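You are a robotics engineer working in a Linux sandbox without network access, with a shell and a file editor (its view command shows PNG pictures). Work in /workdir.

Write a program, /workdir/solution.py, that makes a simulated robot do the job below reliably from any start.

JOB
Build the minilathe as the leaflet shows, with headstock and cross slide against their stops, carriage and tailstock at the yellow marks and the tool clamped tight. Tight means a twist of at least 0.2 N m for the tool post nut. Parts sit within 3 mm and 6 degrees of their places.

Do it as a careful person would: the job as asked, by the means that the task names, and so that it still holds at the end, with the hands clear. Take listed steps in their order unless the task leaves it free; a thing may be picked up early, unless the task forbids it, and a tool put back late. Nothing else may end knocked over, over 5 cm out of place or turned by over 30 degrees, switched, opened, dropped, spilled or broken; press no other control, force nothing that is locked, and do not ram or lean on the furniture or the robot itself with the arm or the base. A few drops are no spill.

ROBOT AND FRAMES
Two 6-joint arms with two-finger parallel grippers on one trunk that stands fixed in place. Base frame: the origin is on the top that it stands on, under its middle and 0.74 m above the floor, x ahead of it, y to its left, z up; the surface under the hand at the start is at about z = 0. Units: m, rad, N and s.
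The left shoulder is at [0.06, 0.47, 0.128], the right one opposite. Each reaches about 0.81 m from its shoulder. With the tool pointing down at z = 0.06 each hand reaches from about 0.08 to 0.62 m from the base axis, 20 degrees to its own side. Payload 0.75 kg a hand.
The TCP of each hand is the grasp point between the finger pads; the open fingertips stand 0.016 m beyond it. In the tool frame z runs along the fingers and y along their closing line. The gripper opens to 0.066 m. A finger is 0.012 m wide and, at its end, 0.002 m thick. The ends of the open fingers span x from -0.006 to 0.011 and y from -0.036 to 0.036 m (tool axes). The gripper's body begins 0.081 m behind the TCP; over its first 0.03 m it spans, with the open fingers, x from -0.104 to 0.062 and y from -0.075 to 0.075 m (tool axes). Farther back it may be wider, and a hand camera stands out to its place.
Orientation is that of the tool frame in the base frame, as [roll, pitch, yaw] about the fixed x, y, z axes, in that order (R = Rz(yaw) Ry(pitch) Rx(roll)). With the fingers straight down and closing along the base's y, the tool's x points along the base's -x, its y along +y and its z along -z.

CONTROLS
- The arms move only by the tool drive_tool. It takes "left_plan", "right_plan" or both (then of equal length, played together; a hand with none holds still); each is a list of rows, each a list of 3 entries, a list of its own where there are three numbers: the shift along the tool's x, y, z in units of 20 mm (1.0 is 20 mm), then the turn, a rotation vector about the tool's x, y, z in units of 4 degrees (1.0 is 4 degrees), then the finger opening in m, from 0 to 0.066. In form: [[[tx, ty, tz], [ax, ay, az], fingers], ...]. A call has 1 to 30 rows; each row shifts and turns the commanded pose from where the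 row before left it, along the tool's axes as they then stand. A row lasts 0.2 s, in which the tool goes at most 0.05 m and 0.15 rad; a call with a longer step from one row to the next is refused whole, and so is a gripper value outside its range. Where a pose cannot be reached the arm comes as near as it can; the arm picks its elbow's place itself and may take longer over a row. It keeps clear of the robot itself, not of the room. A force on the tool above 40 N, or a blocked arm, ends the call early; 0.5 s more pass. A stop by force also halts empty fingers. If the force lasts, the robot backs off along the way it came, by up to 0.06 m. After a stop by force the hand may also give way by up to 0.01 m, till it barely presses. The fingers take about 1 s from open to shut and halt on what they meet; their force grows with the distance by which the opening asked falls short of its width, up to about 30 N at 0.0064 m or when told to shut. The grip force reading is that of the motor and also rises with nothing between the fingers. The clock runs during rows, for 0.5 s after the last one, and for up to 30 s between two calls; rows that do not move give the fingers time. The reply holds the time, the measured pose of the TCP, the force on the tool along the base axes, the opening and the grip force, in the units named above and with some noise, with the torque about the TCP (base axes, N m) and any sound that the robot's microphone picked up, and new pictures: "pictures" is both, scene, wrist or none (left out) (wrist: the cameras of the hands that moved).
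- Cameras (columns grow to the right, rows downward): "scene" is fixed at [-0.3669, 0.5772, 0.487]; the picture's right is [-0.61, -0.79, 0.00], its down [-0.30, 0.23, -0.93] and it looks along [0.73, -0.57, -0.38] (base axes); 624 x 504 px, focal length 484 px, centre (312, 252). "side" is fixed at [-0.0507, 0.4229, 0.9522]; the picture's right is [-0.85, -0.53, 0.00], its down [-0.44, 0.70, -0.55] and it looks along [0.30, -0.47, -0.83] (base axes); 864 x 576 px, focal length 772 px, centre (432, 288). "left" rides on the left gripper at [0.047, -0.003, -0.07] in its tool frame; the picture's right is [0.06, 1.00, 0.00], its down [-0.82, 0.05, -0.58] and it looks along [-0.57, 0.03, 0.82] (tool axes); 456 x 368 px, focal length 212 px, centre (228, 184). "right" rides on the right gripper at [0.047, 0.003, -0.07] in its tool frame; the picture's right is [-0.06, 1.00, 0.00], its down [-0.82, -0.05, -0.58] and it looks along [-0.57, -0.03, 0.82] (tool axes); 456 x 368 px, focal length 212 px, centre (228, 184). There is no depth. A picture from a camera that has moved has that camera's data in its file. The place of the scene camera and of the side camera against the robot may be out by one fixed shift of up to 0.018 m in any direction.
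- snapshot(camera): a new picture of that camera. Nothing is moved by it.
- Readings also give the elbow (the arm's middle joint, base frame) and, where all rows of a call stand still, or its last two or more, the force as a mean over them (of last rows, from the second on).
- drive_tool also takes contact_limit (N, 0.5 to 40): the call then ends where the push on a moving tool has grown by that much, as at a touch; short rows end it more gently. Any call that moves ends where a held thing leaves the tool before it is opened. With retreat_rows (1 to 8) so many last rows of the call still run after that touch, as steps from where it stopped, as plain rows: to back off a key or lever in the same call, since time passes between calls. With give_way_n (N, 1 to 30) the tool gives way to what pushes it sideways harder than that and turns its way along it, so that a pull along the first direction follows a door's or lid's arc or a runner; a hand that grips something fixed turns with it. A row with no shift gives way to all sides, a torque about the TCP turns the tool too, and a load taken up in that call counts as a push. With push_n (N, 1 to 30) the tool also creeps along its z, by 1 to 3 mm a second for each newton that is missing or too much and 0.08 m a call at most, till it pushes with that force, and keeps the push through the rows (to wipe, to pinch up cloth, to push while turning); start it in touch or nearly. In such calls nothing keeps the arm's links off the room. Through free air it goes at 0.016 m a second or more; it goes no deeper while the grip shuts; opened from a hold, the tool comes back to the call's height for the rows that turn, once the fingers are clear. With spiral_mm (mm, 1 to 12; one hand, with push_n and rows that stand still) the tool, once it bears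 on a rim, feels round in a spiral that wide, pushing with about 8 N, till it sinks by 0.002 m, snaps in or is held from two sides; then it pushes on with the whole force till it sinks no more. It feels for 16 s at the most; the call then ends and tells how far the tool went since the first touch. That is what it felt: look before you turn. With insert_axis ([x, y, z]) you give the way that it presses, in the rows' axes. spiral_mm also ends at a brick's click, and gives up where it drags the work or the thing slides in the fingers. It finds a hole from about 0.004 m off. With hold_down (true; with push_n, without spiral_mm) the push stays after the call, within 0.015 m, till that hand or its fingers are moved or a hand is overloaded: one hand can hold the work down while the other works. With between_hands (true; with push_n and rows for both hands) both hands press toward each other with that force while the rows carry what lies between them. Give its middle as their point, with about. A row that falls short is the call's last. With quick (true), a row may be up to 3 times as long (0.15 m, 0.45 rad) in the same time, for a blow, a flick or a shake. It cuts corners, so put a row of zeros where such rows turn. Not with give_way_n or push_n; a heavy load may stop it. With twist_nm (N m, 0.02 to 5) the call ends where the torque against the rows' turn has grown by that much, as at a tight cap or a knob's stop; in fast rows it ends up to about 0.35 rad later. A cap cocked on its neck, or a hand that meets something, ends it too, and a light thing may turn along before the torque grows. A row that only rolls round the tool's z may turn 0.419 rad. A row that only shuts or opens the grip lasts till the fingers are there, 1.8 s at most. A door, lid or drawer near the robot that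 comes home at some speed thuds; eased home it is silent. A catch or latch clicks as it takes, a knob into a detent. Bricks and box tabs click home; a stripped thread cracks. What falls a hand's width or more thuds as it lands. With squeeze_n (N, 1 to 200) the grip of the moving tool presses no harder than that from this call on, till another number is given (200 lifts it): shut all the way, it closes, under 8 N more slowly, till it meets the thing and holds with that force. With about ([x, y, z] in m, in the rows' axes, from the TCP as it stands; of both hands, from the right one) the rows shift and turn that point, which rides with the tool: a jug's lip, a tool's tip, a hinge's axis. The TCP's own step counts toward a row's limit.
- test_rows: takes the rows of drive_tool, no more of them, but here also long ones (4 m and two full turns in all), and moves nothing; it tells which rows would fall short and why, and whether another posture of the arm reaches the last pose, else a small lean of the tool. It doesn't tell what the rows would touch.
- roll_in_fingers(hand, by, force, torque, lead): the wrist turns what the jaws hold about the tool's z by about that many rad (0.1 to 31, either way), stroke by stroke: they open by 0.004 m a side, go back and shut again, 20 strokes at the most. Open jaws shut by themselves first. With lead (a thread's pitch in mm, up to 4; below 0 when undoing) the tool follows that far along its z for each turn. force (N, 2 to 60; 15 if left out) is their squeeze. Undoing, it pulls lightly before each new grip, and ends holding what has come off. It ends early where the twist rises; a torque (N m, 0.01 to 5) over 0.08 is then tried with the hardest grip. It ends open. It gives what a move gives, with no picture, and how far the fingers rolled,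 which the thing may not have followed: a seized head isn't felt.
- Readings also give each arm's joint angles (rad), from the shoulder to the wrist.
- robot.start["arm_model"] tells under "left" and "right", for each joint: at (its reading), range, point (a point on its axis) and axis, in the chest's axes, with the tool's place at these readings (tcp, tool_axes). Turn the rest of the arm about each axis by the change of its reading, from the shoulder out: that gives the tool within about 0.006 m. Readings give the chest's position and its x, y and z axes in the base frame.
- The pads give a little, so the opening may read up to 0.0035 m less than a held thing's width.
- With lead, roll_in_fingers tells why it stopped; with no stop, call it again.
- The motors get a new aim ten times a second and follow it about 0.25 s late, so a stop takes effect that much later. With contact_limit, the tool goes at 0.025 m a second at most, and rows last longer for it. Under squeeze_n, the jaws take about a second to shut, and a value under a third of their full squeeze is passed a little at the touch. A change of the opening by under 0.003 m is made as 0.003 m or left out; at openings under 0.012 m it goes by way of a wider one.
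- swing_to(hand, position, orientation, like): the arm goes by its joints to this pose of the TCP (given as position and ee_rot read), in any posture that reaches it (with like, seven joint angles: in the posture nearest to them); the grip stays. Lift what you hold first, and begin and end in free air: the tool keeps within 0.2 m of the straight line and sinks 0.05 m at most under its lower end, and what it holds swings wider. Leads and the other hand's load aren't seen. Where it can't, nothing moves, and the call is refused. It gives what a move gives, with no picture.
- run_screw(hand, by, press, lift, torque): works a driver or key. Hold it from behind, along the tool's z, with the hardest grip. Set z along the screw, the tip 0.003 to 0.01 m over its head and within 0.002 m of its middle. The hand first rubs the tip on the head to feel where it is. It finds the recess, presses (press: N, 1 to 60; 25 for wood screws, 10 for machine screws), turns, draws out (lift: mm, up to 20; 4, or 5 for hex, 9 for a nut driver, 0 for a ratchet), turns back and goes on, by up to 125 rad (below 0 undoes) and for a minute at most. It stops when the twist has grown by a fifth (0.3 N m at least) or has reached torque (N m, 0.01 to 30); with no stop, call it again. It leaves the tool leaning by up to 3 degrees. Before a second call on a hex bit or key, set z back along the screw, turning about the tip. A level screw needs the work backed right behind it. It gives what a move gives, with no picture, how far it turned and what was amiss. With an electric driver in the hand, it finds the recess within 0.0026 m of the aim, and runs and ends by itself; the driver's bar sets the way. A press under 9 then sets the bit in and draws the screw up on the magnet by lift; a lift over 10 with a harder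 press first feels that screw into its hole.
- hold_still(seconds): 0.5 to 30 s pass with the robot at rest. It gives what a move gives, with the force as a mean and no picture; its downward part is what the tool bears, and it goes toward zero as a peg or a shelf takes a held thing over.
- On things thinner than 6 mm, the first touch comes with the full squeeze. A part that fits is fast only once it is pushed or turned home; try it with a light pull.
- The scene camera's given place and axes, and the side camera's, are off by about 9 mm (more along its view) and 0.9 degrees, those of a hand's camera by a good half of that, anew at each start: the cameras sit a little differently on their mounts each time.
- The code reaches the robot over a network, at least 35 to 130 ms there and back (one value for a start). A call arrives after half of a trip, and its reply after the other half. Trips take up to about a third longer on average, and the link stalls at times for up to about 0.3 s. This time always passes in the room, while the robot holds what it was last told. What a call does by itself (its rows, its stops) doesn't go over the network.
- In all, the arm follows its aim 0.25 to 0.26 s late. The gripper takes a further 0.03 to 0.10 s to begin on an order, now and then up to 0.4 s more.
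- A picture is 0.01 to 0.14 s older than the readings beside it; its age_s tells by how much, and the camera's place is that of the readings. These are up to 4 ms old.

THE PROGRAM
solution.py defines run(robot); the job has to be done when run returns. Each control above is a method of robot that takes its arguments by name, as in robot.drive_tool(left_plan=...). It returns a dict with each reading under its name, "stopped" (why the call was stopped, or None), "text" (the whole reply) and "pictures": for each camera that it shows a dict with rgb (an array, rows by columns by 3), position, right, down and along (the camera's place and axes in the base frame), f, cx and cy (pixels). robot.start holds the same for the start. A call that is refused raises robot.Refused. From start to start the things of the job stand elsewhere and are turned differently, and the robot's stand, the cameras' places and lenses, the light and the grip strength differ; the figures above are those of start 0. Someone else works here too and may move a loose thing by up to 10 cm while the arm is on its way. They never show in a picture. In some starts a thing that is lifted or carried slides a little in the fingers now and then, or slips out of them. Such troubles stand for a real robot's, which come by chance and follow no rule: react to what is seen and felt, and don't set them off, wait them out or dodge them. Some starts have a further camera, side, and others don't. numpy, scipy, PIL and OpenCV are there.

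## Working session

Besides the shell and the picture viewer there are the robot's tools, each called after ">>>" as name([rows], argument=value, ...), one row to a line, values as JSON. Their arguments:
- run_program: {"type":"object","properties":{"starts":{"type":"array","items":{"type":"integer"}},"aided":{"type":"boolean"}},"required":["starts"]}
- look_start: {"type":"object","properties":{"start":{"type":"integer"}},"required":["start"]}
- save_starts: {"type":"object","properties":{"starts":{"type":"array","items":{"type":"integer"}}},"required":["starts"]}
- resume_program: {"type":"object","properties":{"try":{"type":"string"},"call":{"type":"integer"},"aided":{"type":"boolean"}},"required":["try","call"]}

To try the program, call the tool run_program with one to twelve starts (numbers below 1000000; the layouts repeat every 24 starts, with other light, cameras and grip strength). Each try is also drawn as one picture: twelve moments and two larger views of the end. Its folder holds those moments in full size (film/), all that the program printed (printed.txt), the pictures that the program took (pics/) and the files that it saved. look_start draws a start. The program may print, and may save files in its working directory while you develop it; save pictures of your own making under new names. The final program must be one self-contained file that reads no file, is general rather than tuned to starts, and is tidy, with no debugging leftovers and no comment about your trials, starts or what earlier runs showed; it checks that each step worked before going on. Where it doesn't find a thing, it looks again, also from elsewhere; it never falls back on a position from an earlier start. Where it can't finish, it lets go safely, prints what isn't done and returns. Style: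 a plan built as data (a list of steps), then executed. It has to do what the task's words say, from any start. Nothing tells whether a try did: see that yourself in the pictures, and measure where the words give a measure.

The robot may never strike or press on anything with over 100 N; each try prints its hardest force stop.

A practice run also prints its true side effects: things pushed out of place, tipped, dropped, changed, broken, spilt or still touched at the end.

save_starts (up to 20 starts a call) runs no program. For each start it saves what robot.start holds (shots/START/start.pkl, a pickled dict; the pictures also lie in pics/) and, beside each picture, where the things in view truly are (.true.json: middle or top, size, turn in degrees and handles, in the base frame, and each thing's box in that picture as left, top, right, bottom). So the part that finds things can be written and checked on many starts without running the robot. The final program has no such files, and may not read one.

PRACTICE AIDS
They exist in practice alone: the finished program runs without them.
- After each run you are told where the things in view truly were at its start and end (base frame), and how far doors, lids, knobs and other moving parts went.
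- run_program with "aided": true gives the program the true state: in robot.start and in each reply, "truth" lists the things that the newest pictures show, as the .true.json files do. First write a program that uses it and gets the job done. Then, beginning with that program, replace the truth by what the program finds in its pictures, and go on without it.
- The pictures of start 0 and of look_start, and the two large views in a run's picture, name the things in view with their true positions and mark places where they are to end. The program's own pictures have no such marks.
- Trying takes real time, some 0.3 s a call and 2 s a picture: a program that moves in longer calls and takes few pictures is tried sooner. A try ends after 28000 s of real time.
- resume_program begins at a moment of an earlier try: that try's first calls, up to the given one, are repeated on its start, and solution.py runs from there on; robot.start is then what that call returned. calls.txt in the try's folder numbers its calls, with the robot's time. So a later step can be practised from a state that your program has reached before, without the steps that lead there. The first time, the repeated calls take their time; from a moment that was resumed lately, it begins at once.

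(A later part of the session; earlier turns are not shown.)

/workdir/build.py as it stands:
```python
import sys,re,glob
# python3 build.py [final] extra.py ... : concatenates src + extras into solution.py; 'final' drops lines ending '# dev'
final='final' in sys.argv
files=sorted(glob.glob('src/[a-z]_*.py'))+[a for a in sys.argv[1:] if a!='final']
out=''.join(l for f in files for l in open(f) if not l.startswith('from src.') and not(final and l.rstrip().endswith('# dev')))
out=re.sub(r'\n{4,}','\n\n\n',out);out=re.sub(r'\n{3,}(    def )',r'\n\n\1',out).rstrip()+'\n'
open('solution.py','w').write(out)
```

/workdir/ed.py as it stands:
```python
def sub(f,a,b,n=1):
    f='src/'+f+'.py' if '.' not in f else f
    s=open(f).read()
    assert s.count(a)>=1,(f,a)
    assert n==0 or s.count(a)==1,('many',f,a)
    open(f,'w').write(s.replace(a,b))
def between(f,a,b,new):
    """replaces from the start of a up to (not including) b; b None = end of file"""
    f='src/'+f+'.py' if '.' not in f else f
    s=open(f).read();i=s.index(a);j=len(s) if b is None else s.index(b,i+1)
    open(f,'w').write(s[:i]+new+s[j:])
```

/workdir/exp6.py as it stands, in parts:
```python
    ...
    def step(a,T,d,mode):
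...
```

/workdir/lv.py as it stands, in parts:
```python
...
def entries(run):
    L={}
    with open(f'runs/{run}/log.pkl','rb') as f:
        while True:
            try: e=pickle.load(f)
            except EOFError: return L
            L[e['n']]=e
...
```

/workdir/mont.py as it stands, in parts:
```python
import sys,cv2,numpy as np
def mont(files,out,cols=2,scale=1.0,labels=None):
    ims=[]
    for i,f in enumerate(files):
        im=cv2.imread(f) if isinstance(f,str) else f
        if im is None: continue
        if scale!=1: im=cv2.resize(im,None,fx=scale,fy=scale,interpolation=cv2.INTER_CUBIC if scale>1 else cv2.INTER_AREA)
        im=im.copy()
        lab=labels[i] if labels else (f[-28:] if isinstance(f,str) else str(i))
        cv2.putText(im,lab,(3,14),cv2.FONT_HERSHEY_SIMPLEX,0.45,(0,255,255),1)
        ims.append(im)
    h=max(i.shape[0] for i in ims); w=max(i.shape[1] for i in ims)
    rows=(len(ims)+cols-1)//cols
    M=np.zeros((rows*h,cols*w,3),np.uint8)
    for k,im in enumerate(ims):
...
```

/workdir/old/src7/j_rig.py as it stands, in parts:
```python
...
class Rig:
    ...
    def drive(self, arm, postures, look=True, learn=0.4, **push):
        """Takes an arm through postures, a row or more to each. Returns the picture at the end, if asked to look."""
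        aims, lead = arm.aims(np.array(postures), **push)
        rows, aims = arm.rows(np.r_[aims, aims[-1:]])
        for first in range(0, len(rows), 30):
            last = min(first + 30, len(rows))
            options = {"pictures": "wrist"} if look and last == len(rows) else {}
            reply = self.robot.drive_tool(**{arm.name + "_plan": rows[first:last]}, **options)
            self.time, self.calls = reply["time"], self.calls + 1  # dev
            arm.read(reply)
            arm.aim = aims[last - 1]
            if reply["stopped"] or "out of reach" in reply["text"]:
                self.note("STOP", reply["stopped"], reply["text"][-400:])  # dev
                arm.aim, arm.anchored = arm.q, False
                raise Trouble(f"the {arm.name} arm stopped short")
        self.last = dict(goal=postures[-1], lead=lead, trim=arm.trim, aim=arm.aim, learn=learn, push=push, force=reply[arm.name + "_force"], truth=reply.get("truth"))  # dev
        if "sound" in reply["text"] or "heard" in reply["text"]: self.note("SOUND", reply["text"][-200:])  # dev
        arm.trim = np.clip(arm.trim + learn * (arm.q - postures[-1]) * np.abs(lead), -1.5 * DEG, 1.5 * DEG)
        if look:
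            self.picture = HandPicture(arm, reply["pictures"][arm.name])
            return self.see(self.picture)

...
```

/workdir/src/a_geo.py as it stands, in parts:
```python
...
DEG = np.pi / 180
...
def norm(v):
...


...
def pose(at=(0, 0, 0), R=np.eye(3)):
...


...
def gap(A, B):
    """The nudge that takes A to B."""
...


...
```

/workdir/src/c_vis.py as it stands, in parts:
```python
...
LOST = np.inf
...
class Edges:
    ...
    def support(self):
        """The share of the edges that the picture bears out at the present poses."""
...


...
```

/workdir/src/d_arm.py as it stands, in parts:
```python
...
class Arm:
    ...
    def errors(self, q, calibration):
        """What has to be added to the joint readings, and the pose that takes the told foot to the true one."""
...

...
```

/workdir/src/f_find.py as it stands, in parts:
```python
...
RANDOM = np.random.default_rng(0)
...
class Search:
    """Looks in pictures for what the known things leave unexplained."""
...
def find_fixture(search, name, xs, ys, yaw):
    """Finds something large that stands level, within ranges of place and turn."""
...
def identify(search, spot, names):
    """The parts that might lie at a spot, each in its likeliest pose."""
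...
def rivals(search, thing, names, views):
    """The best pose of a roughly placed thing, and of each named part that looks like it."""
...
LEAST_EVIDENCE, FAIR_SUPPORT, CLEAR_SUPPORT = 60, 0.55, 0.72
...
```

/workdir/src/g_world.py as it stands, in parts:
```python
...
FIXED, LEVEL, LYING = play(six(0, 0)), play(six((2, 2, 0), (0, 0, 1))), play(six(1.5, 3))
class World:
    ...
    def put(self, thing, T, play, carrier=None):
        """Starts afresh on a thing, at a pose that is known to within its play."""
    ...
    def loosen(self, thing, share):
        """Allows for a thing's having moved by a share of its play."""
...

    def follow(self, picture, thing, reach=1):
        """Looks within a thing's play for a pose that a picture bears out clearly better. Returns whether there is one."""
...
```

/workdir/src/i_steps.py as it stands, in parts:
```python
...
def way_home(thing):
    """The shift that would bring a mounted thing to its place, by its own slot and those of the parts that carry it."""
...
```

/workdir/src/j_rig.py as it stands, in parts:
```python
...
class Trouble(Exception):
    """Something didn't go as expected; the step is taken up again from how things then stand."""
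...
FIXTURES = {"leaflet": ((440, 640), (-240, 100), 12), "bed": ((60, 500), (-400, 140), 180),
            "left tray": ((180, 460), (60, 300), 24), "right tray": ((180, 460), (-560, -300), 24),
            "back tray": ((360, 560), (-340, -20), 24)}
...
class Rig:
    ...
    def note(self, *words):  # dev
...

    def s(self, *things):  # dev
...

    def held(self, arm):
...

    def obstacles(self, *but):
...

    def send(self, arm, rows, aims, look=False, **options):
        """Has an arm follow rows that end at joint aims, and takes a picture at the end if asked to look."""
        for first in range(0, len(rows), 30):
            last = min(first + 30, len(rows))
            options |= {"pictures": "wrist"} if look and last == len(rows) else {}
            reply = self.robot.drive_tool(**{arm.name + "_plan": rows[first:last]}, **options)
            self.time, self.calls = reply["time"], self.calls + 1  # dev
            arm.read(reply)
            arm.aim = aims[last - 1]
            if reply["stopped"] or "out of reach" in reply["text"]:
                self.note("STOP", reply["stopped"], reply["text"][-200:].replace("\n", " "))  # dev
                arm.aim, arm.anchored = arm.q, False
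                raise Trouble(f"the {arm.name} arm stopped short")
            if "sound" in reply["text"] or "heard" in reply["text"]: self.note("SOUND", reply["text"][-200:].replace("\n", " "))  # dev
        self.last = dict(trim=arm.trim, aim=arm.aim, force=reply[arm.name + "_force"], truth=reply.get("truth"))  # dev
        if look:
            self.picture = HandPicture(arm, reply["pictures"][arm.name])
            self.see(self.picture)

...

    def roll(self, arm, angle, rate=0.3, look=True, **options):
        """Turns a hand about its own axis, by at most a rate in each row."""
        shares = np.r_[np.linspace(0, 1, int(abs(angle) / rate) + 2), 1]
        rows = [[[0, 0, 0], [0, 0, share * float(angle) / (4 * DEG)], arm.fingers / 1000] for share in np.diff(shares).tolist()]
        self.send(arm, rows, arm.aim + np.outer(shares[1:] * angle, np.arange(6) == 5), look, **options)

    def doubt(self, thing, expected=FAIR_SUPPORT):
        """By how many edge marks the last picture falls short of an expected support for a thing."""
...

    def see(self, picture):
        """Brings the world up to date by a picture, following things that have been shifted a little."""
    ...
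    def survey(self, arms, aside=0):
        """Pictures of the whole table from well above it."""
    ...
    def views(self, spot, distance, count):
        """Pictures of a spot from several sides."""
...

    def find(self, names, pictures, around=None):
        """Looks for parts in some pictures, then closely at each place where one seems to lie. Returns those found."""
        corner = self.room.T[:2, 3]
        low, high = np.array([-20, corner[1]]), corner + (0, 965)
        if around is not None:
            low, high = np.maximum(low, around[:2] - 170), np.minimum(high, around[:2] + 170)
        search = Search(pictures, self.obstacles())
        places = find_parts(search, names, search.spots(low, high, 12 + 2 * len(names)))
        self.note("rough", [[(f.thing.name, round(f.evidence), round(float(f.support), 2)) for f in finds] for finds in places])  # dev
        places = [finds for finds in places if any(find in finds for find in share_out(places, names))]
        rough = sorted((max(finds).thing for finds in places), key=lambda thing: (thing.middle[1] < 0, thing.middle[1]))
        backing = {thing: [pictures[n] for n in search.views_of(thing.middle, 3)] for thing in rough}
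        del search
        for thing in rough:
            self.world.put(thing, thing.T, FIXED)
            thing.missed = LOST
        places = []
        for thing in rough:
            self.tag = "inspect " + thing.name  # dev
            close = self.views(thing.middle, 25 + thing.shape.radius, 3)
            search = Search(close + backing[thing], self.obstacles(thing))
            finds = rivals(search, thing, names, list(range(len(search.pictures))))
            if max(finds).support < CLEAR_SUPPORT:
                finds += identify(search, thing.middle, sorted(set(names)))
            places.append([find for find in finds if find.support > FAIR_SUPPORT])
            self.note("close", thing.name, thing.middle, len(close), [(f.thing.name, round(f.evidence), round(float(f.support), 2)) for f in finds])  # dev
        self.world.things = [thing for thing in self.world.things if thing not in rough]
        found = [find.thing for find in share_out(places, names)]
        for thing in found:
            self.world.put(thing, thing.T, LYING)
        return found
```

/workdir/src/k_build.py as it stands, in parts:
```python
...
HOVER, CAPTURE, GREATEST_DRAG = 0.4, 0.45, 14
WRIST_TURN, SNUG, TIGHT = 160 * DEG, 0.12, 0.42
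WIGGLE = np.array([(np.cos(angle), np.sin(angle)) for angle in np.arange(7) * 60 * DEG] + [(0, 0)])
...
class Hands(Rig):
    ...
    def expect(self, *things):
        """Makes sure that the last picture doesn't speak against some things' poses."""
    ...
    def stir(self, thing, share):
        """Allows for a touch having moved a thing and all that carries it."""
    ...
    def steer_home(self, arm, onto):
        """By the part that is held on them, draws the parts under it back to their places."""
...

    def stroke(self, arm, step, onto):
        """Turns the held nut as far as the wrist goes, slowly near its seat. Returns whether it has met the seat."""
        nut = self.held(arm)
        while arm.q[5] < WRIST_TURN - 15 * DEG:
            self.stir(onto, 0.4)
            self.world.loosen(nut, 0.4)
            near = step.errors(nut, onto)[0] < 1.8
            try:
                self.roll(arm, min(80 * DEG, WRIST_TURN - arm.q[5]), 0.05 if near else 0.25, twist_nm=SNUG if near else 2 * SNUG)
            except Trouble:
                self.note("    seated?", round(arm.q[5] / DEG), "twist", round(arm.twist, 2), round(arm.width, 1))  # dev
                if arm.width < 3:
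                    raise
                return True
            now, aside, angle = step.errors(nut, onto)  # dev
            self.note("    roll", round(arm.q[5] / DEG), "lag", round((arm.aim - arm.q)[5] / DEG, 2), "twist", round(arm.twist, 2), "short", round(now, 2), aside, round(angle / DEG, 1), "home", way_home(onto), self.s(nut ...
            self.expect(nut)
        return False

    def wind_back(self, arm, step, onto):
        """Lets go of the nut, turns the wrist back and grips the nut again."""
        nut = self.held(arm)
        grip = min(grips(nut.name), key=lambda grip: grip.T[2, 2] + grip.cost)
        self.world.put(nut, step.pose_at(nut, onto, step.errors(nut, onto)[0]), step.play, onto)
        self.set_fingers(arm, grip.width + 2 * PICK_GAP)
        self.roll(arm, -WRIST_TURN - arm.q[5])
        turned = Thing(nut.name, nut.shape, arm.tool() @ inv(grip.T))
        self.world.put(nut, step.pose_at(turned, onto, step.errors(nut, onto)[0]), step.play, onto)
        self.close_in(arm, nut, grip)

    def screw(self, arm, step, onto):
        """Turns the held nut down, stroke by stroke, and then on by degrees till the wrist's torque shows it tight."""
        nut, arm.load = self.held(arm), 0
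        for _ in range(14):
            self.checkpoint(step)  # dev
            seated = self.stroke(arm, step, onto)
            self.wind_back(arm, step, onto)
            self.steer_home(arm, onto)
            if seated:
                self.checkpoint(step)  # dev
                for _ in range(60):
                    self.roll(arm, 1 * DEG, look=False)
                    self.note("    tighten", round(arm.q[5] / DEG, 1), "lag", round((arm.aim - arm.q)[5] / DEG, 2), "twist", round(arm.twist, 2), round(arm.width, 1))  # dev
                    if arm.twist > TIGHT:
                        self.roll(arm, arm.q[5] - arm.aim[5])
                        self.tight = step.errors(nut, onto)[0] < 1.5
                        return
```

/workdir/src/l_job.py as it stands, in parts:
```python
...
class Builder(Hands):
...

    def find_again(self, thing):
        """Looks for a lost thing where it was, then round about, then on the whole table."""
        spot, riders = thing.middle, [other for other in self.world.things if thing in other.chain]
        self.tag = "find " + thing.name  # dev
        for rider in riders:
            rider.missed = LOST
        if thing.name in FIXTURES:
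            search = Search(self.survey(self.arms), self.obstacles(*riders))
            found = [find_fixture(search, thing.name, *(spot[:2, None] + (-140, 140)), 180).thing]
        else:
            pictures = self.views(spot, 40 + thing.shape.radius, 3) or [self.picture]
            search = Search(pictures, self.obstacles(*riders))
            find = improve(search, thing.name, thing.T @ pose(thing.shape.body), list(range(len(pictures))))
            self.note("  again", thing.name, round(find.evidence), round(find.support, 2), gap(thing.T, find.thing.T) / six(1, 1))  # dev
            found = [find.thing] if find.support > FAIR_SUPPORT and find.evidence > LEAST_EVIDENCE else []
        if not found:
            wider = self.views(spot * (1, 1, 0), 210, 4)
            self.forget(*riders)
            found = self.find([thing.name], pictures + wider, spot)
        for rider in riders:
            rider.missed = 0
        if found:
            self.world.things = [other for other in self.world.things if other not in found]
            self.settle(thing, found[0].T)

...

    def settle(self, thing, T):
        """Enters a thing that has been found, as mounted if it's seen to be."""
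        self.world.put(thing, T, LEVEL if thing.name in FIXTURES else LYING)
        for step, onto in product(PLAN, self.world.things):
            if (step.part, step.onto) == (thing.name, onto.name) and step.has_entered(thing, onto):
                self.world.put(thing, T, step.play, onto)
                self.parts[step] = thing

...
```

View /workdir/v/a.png

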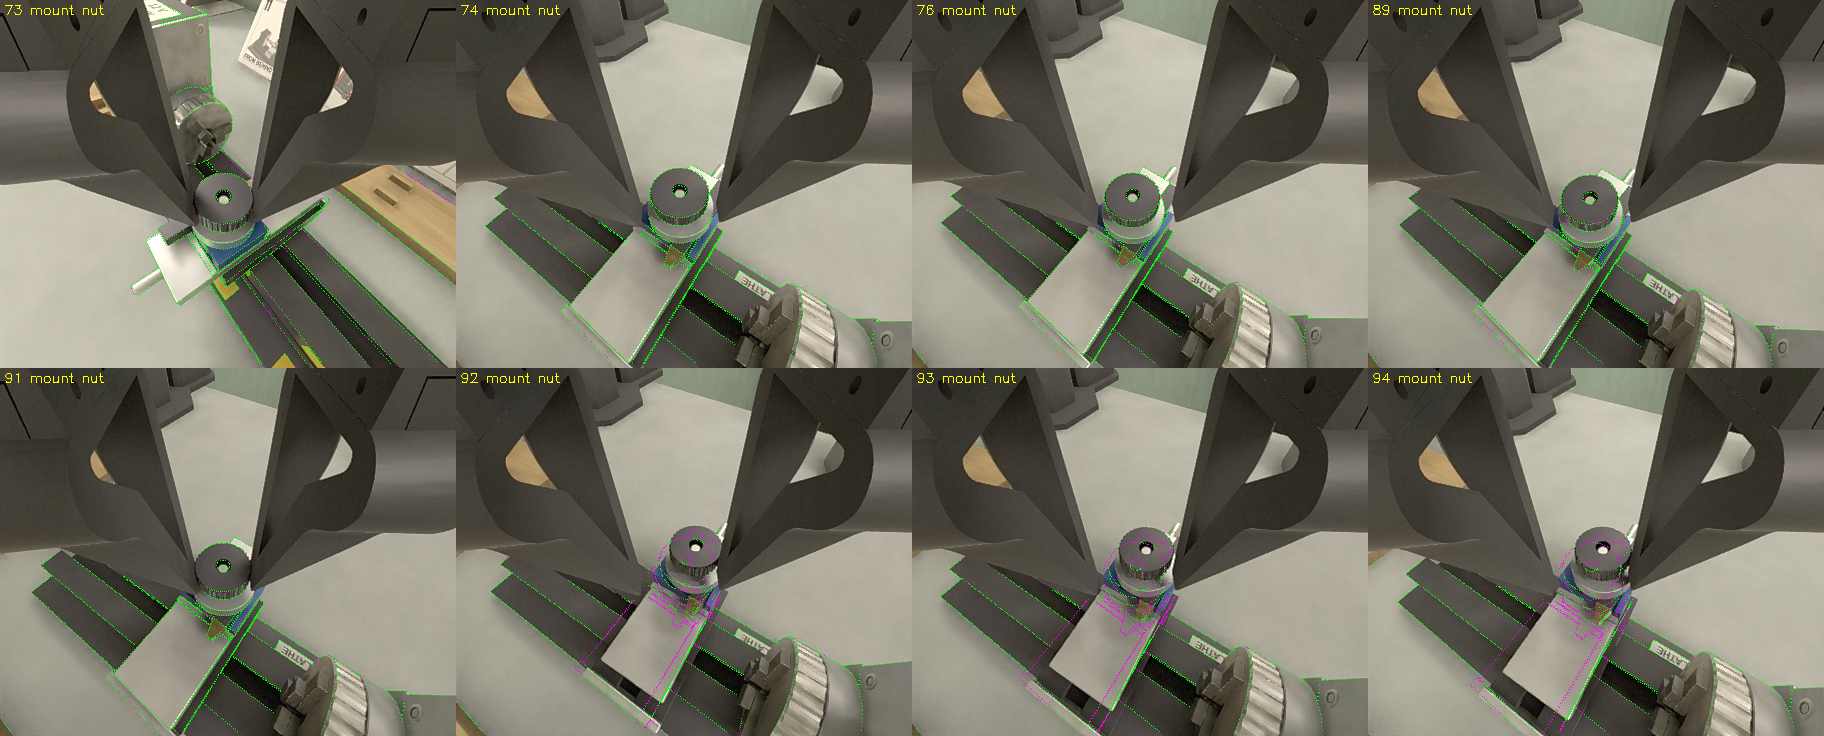

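```bash
cd /workdir && OMP_NUM_THREADS=1 python3 lv.py 024_start0 95 96 97 98 99 100 101 102 -c 4 -S 1.0; python3 - <<'E'
from lv import *
L=entries('024_start0')
for n in (66,67,68,69,70,73,74,75,76,85,86,87): print(n+1,(L[n]['trim']/DEG).round(2))
E
sed -n '578,592p' runs/024_start0/calls.txt | tr '\n' ';'
```

```text
67 [ 0.11 -0.06  0.08 -0.13  0.04 -0.07]
68 [ 0.11 -0.06  0.08 -0.13  0.04 -0.07]
69 [ 0.11 -0.02  0.08 -0.12  0.06  0.02]
70 [ 0.06 -0.08  0.06 -0.07  0.04  0.05]
71 [ 0.06 -0.09  0.17 -0.02  0.04  0.09]
74 [ 0.06 -0.09  0.17 -0.02  0.04  0.09]
75 [ 0.06 -0.09  0.17 -0.02  0.04  0.09]
76 [-0.   -0.29  0.02  0.    0.04  0.03]
77 [-0.01 -0.4  -0.13  0.02 -0.13  0.03]
86 [ 0.15 -0.03 -0.06  0.08 -0.08 -0.01]
87 [ 0.15 -0.03 -0.06  0.08 -0.08 -0.01]
88 [ 0.12 -0.2  -0.21  0.07  0.02  0.01]
578 1290.5 s drive_tool;579 1300.3 s drive_tool;580 1304.1 s drive_tool;581 1304.9 s swing_to;582 1305.9 s drive_tool;583 1314.6 s drive_tool;584 1317.0 s drive_tool;585 1323.7 s drive_tool;586 1337.3 s drive_tool;587 1345.0 s drive_tool;588 1346.5 s drive_tool;589 1353.0 s drive_tool;590 1364.0 s drive_tool;591 1369.8 s drive_tool;592 1373.5 s drive_tool;
```

View /workdir/v/a.png

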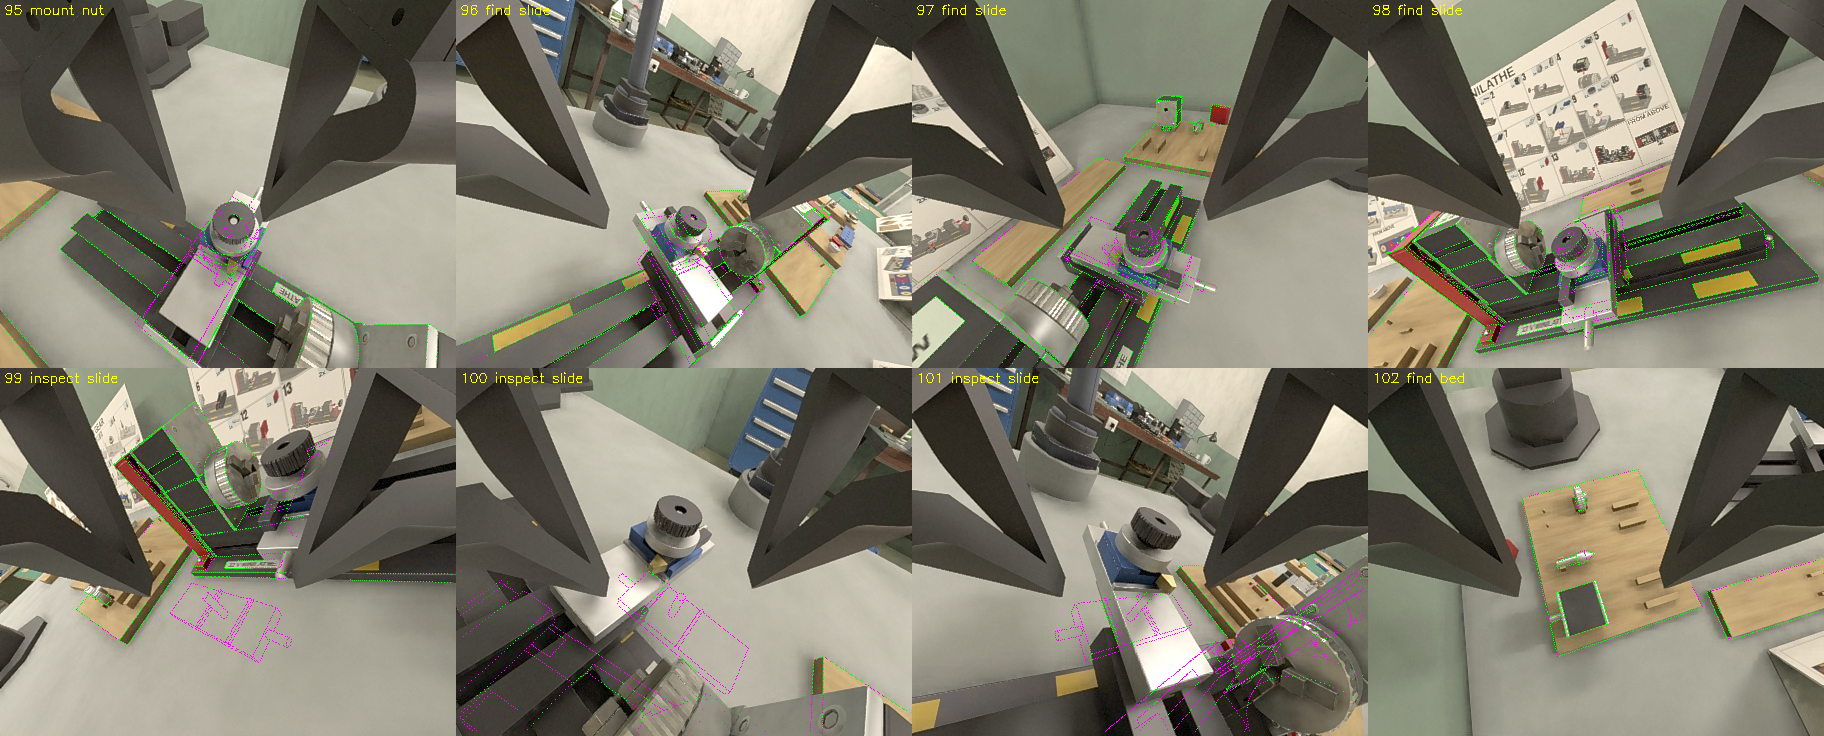

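```bash
cd /workdir
python3 - <<'E'
from ed import *
sub('j_rig','''    def roll(self, arm, angle, rate=0.3, look=True, **options):
        """Turns a hand about its own axis, by at most a rate in each row."""
        shares = np.r_[np.linspace(0, 1, int(abs(angle) / rate) + 2), 1]''','''    def roll(self, arm, angle, look=True):
        """Turns a hand about its own axis."""
        shares = np.r_[np.linspace(0, 1, int(abs(angle) / 0.25) + 2), 1]''')
sub('j_rig','np.arange(6) == 5), look, **options)','np.arange(6) == 5), look)')
sub('j_rig','def send(self, arm, rows, aims, look=False, **options):','def send(self, arm, rows, aims, look=False):')
sub('j_rig','options |= {"pictures"','options = {"pictures"')
between('k_build','    def stroke(self','    def wind_back','''    def stroke(self, arm, step, onto):
        """Turns the held nut till the wrist's range ends or the pads begin to slip. Returns the greatest twist."""
        nut, twists = self.held(arm), [0, 0]
        start = nut.local
        while arm.q[5] < WRIST_TURN - 5 * DEG and (np.array(twists) > SNUG).sum() < 7 and min(twists[-2:]) < 1.8 * TIGHT:
            angle = 5 if max(twists[-2:]) > SNUG else 16 if step.errors(nut, onto)[0] < 1.6 else 80
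            self.stir(onto, 0.3)
            self.world.loosen(nut, 0.4)
            self.roll(arm, min(angle * DEG, WRIST_TURN - arm.q[5]))
            twists.append(arm.twist)
            now, aside, angle = step.errors(nut, onto)  # dev
            self.note("    roll", round(arm.q[5] / DEG), "lag", round((arm.aim - arm.q)[5] / DEG, 2), "twist", round(arm.twist, 2), "short", round(now, 2), "walk", gap(start, nut.local)[:3], "home", way_home(onto)[:2], self.s(nut, onto), round(arm.width, 1), [t for t in self.last["truth"] or [] if "nut" in str(t)])  # dev
            self.expect(nut)
            if norm(gap(start, nut.local)[:3]) > 2.5:
                break
        self.roll(arm, arm.q[5] - arm.aim[5], look=False)
        return np.convolve(twists, (0.5, 0.5)).max()

''')
between('k_build','    def screw(self',None,'''    def screw(self, arm, step, onto):
        """Turns the held nut down, stroke by stroke, till two strokes have found it tight with something to spare."""
        arm.load, twists = 0, []
        for _ in range(16):
            self.checkpoint(step)  # dev
            twists.append(self.stroke(arm, step, onto))
            self.note("   stroke", twists[-1])  # dev
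            self.wind_back(arm, step, onto)
            self.steer_home(arm, onto)
            if (np.array(twists) > TIGHT + WRIST_FRICTION).sum() > 1 or (np.array(twists) > SNUG).sum() > 5:
                break
        self.tight = max(twists) > TIGHT + WRIST_FRICTION
''')
sub('k_build','WRIST_TURN, SNUG, TIGHT = 160 * DEG, 0.12, 0.42','WRIST_TURN, WRIST_FRICTION, SNUG, TIGHT = 160 * DEG, 0.06, 0.13, 0.2')
between('l_job','    def find_again(self, thing):','    def settle(','''    def refit(self, thing, pictures):
        """Looks in pictures for a thing, and for what carries it, near their poses. Returns whether it's seen there."""
        thing.missed, borne, length = 0, 0, 0
        for picture in pictures:
            for link in reversed(thing.chain):
                self.world.follow(picture, link, 3)
        for picture in pictures:
            self.see(picture)
            borne, length = borne - self.doubt(thing), length + self.support.get(thing, (0, 0))[1]
        self.note("  refit", thing.name, round(borne), round(length))  # dev
        return borne > 0 and length > 30

    def find_again(self, thing):
        """Looks for a lost thing where it was, then round about, then on the whole table; it's kept clear of meanwhile."""
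        spot, riders = thing.middle, [other for other in self.world.things if thing in other.chain]
        self.tag = "find " + thing.name  # dev
        thing.missed = LOST
        pictures = self.views(spot, 40 + min(thing.shape.radius, 90), 3)
        for rider in riders:
            rider.missed = 0
        if self.refit(thing, pictures):
            return
        for rider in riders:
            rider.missed = LOST
        if thing.name in FIXTURES:
            search = Search(self.survey(self.arms), self.sighted())
            found = [find_fixture(search, thing.name, *(spot[:2, None] + (-140, 140)), 180).thing]
        else:
            pictures += self.views(spot, 190, 4)
            found = (pictures and self.find([thing.name], pictures, spot)
                     or self.find([thing.name], self.survey(self.arms, RANDOM.uniform(-12, 4))))
        if not found:
            raise Trouble(f"no {thing.name} is to be seen")
        self.world.things = [other for other in self.world.things if other not in found]
        self.settle(thing, found[0].T)
        for rider in riders:
            rider.missed = 0

''')
sub('j_rig','''    def send(self''','''    def sighted(self):
        return [thing for thing in self.obstacles() if thing.missed < LOST]

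    def send(self''')
sub('j_rig','search = Search(pictures, self.obstacles())','search = Search(pictures, self.sighted())')
sub('j_rig','''        for thing in rough:
            self.world.put(thing, thing.T, FIXED)
            thing.missed = LOST
        places = []
        for thing in rough:
            self.tag = "inspect " + thing.name  # dev
            close = self.views(thing.middle, 25 + thing.shape.radius, 3)
            search = Search(close + backing[thing], self.obstacles(thing))
            finds = rivals(search, thing, names, list(range(len(search.pictures))))
            if max(finds).support < CLEAR_SUPPORT:
                finds += identify(search, thing.middle, sorted(set(names)))
            places.append([find for find in finds if find.support > FAIR_SUPPORT])
            self.note("close", thing.name, thing.middle, len(close), [(f.thing.name, round(f.evidence), round(float(f.support), 2)) for f in finds])  # dev
        self.world.things = [thing for thing in self.world.things if thing not in rough]
''','''        for thing in rough:
            self.world.put(thing, thing.T, FIXED)
            thing.missed = LOST
        try:
            places = [self.examine(thing, names, backing[thing], [other for other in rough if other is not thing]) for thing in rough]
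        finally:
            self.world.things = [thing for thing in self.world.things if thing not in rough]
''')
sub('j_rig','''    def find(self, names''','''    def examine(self, thing, names, earlier, others):
        """Looks closely at a roughly placed thing. Returns the named parts that it may be, each in its likeliest pose."""
        self.tag = "inspect " + thing.name  # dev
        pictures = self.views(thing.middle, 25 + thing.shape.radius, 3) + earlier
        search = Search(pictures, self.sighted() + others)
        finds = rivals(search, thing, names, list(range(len(pictures))))
        if max(finds).support < CLEAR_SUPPORT:
            finds += identify(search, thing.middle, sorted(set(names)))
        self.note("close", thing.name, thing.middle, len(pictures), [(f.thing.name, round(f.evidence), round(float(f.support), 2)) for f in finds])  # dev
        return [find for find in finds if find.support > FAIR_SUPPORT]

    def find(self, names''')
sub('l_job','''        self.world.put(thing, T, LEVEL if thing.name in FIXTURES else LYING)
''','''        self.world.put(thing, T, LEVEL if thing.name in FIXTURES else LYING)
        self.parts = {step: part for step, part in self.parts.items() if part is not thing}
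''')
E
python3 build.py devrun.py && python3 -c "import solution"; ls runs/024_start0/ | tr '\n' ' '; echo /workdir/runs/024_start0/ck470.pkl > resume.txt
```

```text
calls.txt ck393.pkl ck409.pkl ck421.pkl ck430.pkl ck443.pkl ck454.pkl ck462.pkl ck470.pkl ck481.pkl ck490.pkl ck503.pkl ck512.pkl ck572.pkl ck621.pkl ck674.pkl ck692.pkl ck710.pkl ck744.pkl film film.png log.pkl pics printed.txt solution.py start.pkl 
```

>>> resume_program(try="024_start0", call=470, aided=true)

```text
start 0: the program ran to its end; ended at 1671 s after 299 calls; force stops 0; side effects: none; picture: runs/025_start0/film.png
truly, at the start (base frame, m): lathe bed middle [0.332, -0.104, 0.026], turned -90.0 degrees; headstock middle [0.367, -0.346, 0.05], turned 64.0 degrees; spindle gear middle [0.271, 0.255, 0.033], turned -86.0 degrees; motor unit middle [0.431, 0.109, 0.032], turned -88.0 degrees; gear guard middle [0.384, 0.25, 0.078], turned -93.0 degrees; lathe chuck middle [0.31, 0.191, 0.035], turned -100.0 degrees; carriage middle [0.223, -0.362, 0.029], turned -155.0 degrees; cross slide middle [0.146, 0.173, 0.028], turned -95.0 degrees; tool post middle [0.162, -0.07, 0.006], turned 40.0 degrees; turning tool middle [0.473, -0.154, 0.023], turned -91.0 degrees; clamp ring middle [0.48, -0.065, 0.016], turned -146.0 degrees; tailstock middle [0.42, -0.492, 0.046], turned -89.0 degrees; tail centre middle [0.349, -0.477, 0.028], turned 91.0 degrees; end stop middle [0.321, -0.572, 0.021], turned -117.0 degrees; handwheel middle [0.233, 0.197, 0.029], turned -93.0 degrees; handwheel middle [0.259, -0.445, 0.029], turned -94.0 degrees
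truly, at the end (base frame, m): lathe bed middle [0.332, -0.104, 0.026], turned -90.0 degrees; headstock middle [0.332, -0.005, 0.071], turned -90.0 degrees; motor unit middle [0.333, 0.002, 0.12], turned -90.0 degrees; gear guard middle [0.332, 0.032, 0.075], turned -91.0 degrees; lathe chuck middle [0.332, -0.046, 0.081], turned 0.0 degrees; carriage middle [0.332, -0.109, 0.049], turned -91.0 degrees; cross slide middle [0.311, -0.109, 0.074], turned -91.0 degrees; tool post middle [0.307, -0.108, 0.076], turned -91.0 degrees; turning tool middle [0.304, -0.099, 0.078], turned -91.0 degrees; clamp ring middle [0.306, -0.108, 0.086], turned -76.0 degrees; tailstock middle [0.332, -0.207, 0.066], turned -90.0 degrees; tail centre middle [0.332, -0.18, 0.082], turned 1.0 degrees; end stop middle [0.332, -0.248, 0.031], turned 89.0 degrees; handwheel middle [0.26, -0.108, 0.065], turned -91.0 degrees; handwheel middle [0.332, -0.23, 0.082], turned 104.0 degrees; tool post nut middle [0.306, -0.109, 0.096], turned -77.0 degrees
right cost 3.6 shaft 0 w 34 tilt 15 15
  1622 c740 p213   brought [-0.12 -0.13 -1.4   0.41 -0.03 -0.13] 0.89/79 slip [-0.01  0.03 -0.05  0.25 -0.03 -0.03]
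  1624 c741 p214     line 3.8 [-0.57  0.05 10.9 ] 0.1 0.89/79 0.95/199
  1626 c742 p215     line 6.2 [ 0.57  0.02 -0.08] 0.1 0.88/79 0.94/197
  1627 c743 p216     line 2.1 [-0.97 -0.04 -1.78] 0.3 0.91/79 0.95/205
  1628 c744 p217     line 2.3 [0.31 0.01 0.13] 0.3 0.89/79 0.96/203
  1629 c745 p218     push 3.8 -> 14.1 [ 0.17  0.   -0.31] 0.4 0 bias [0. 0. 0.] onto [0.06 0.32 0.  ] 0.93/64 0.94/204
  1630 c746 p219     push 1.5 -> 13.7 [0.32 0.01 0.02] 0.3 1 bias [-0.32 -0.01  0.02] onto [0.06 0.33 0.  ] 0.92/65 0.95/200
  1633 c747 p220     push 2.5 -> 11.7 [-0.04  0.    1.44] 0.3 0 bias [-0.21 -0.    0.59] onto [-0.02  1.47 -0.01] 0.88/70 0.98/218
  1634 c748 p221     push 6.4 -> 3.5 [0.16 0.01 1.25] 0.2 0 bias [-0.06  0.    0.85] onto [ 0.08  1.43 -0.01] 0.84/74 0.99/173
  1635 c749 p222     push 3.5 -> 0.3 [0.26 0.01 1.21] 0.5 0 bias [0.06 0.01 1.  ] onto [0.03 1.53 0.04] 0.93/48 0.98/150
  1640 c753 p224   released 0.8 [0.07 0.   0.16] 0.2 0.87/76
  1640 c753 p224 STEP tailstock
  1651 c756 p226   inspected tailstock -11.2 [-0.42 -0.   -0.06] 1.6 -11.5 [-0.28 -0.   -0.01] 1.4 0.93/251
  1651 c756 p226  plan tailstock right cost 2.7 mark 0 w 45 tilt 0 0
  1656 c758 p227   standoff right [-1.15  1.9  -0.86 -0.08  0.58  0.02] 0.96/216
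  1663 c763 p231   gripped [-0.25 -0.11  0.23  0.08 -0.1   0.04] 0.97/235 width 45.8 45.4
  1663 c763 p231  plan tailstock right cost 1.5 mark 0 w 46 tilt 0 0
  1665 c764 p232     push -11.5 -> -0.9 [-0.35 -0.    0.31] 0.4 0 bias [-0.14 -0.    0.37] onto [-0.02  0.04  0.  ] 0.97/207 0.93/148
  1666 c765 p233     push -0.9 -> -0.7 [-0.35 -0.    0.37] 0.4 1 bias [-0.22 -0.    0.37] onto [-0.03  0.1   0.  ] 0.96/208 0.92/147
  1671 c769 p235   released -0.7 [-0.17 -0.    0.01] 0.3 0.97/211
  1671 c769 p235 LEFT []
headstock 0.7 [0.91 0.   0.51] 0.7
gear 1.0 [ 0.03  0.   -0.16] 0.4
chuck 0.5 [ 0.19  0.   -0.27] 0.5
motor 0.3 [ 0.18 -0.05  0.  ] 0.8
guard -0.1 [-0.   -0.57 -0.  ] 0.7
carriage -0.6 [0.53 0.   0.11] 1.0
slide 0.1 [0.   0.18 0.21] 0.1
post 0.3 [0.37 0.39 0.  ] 0.4
tool 0.1 [-0.68 -0.21  0.  ] 1.7
ring -0.2 [-0.17 -0.13  0.  ] 0.5
nut 0.1 [-0.01 -0.29  0.  ] 0.4
tailstock -0.7 [-0.17 -0.    0.01] 0.3
centre 0.4 [ 0.11  0.   -0.03] 0.4
stop 0.2 [0.15 0.41 0.  ] 0.6
wheel 0.4 [-0.   -0.02 -0.08] 0.4
wheel 0.7 [ 0.08  0.   -0.13] 0.4
  1671 c769 p235 cpu 137.866655696
```

```bash
cd /workdir && ls && wc -l src/*.py
```

```text
ba.py
ba0.pkl
ba1.pkl
body.py
both.sh
build.py
cal0.py
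crops.py
devlib.py
devrun.py
dm.py
dv.py
ed.py
exlib.py
exp1.py
exp10.py
exp11.py
exp2.py
exp3.py
exp4.py
exp5.py
exp6.py
exp7.py
exp8.py
exp9.py
log0.pkl
log1.pkl
lv.py
mont.py
old
pics
resume.txt
runs
shots
solution.py
src
start0
t1.py
t10.py
t11.py
t12.py
t13.py
t14.py
t15.py
t16.py
t17.py
t18.py
t19.py
t2.py
t20.py
t21.py
t22.py
t23.py
t24.py
t25.py
t26.py
t27.py
t28.py
t29.py
t3.py
t30.py
t31.py
t32.py
t33.py
t34.py
t35.py
t36.py
t37.py
t38.py
t39.py
t4.py
t40.py
t41.py
t42.py
t43.py
t44.py
t5.py
t6.py
t7.py
t8.py
t9.py
tr.py
v
   231 src/a_geo.py
   151 src/b_parts.py
   205 src/c_vis.py
   145 src/d_arm.py
   117 src/e_calib.py
   314 src/f_find.py
   129 src/g_world.py
   296 src/h_plan.py
   103 src/i_steps.py
   251 src/j_rig.py
   268 src/k_build.py
   189 src/l_job.py
  2399 total
```

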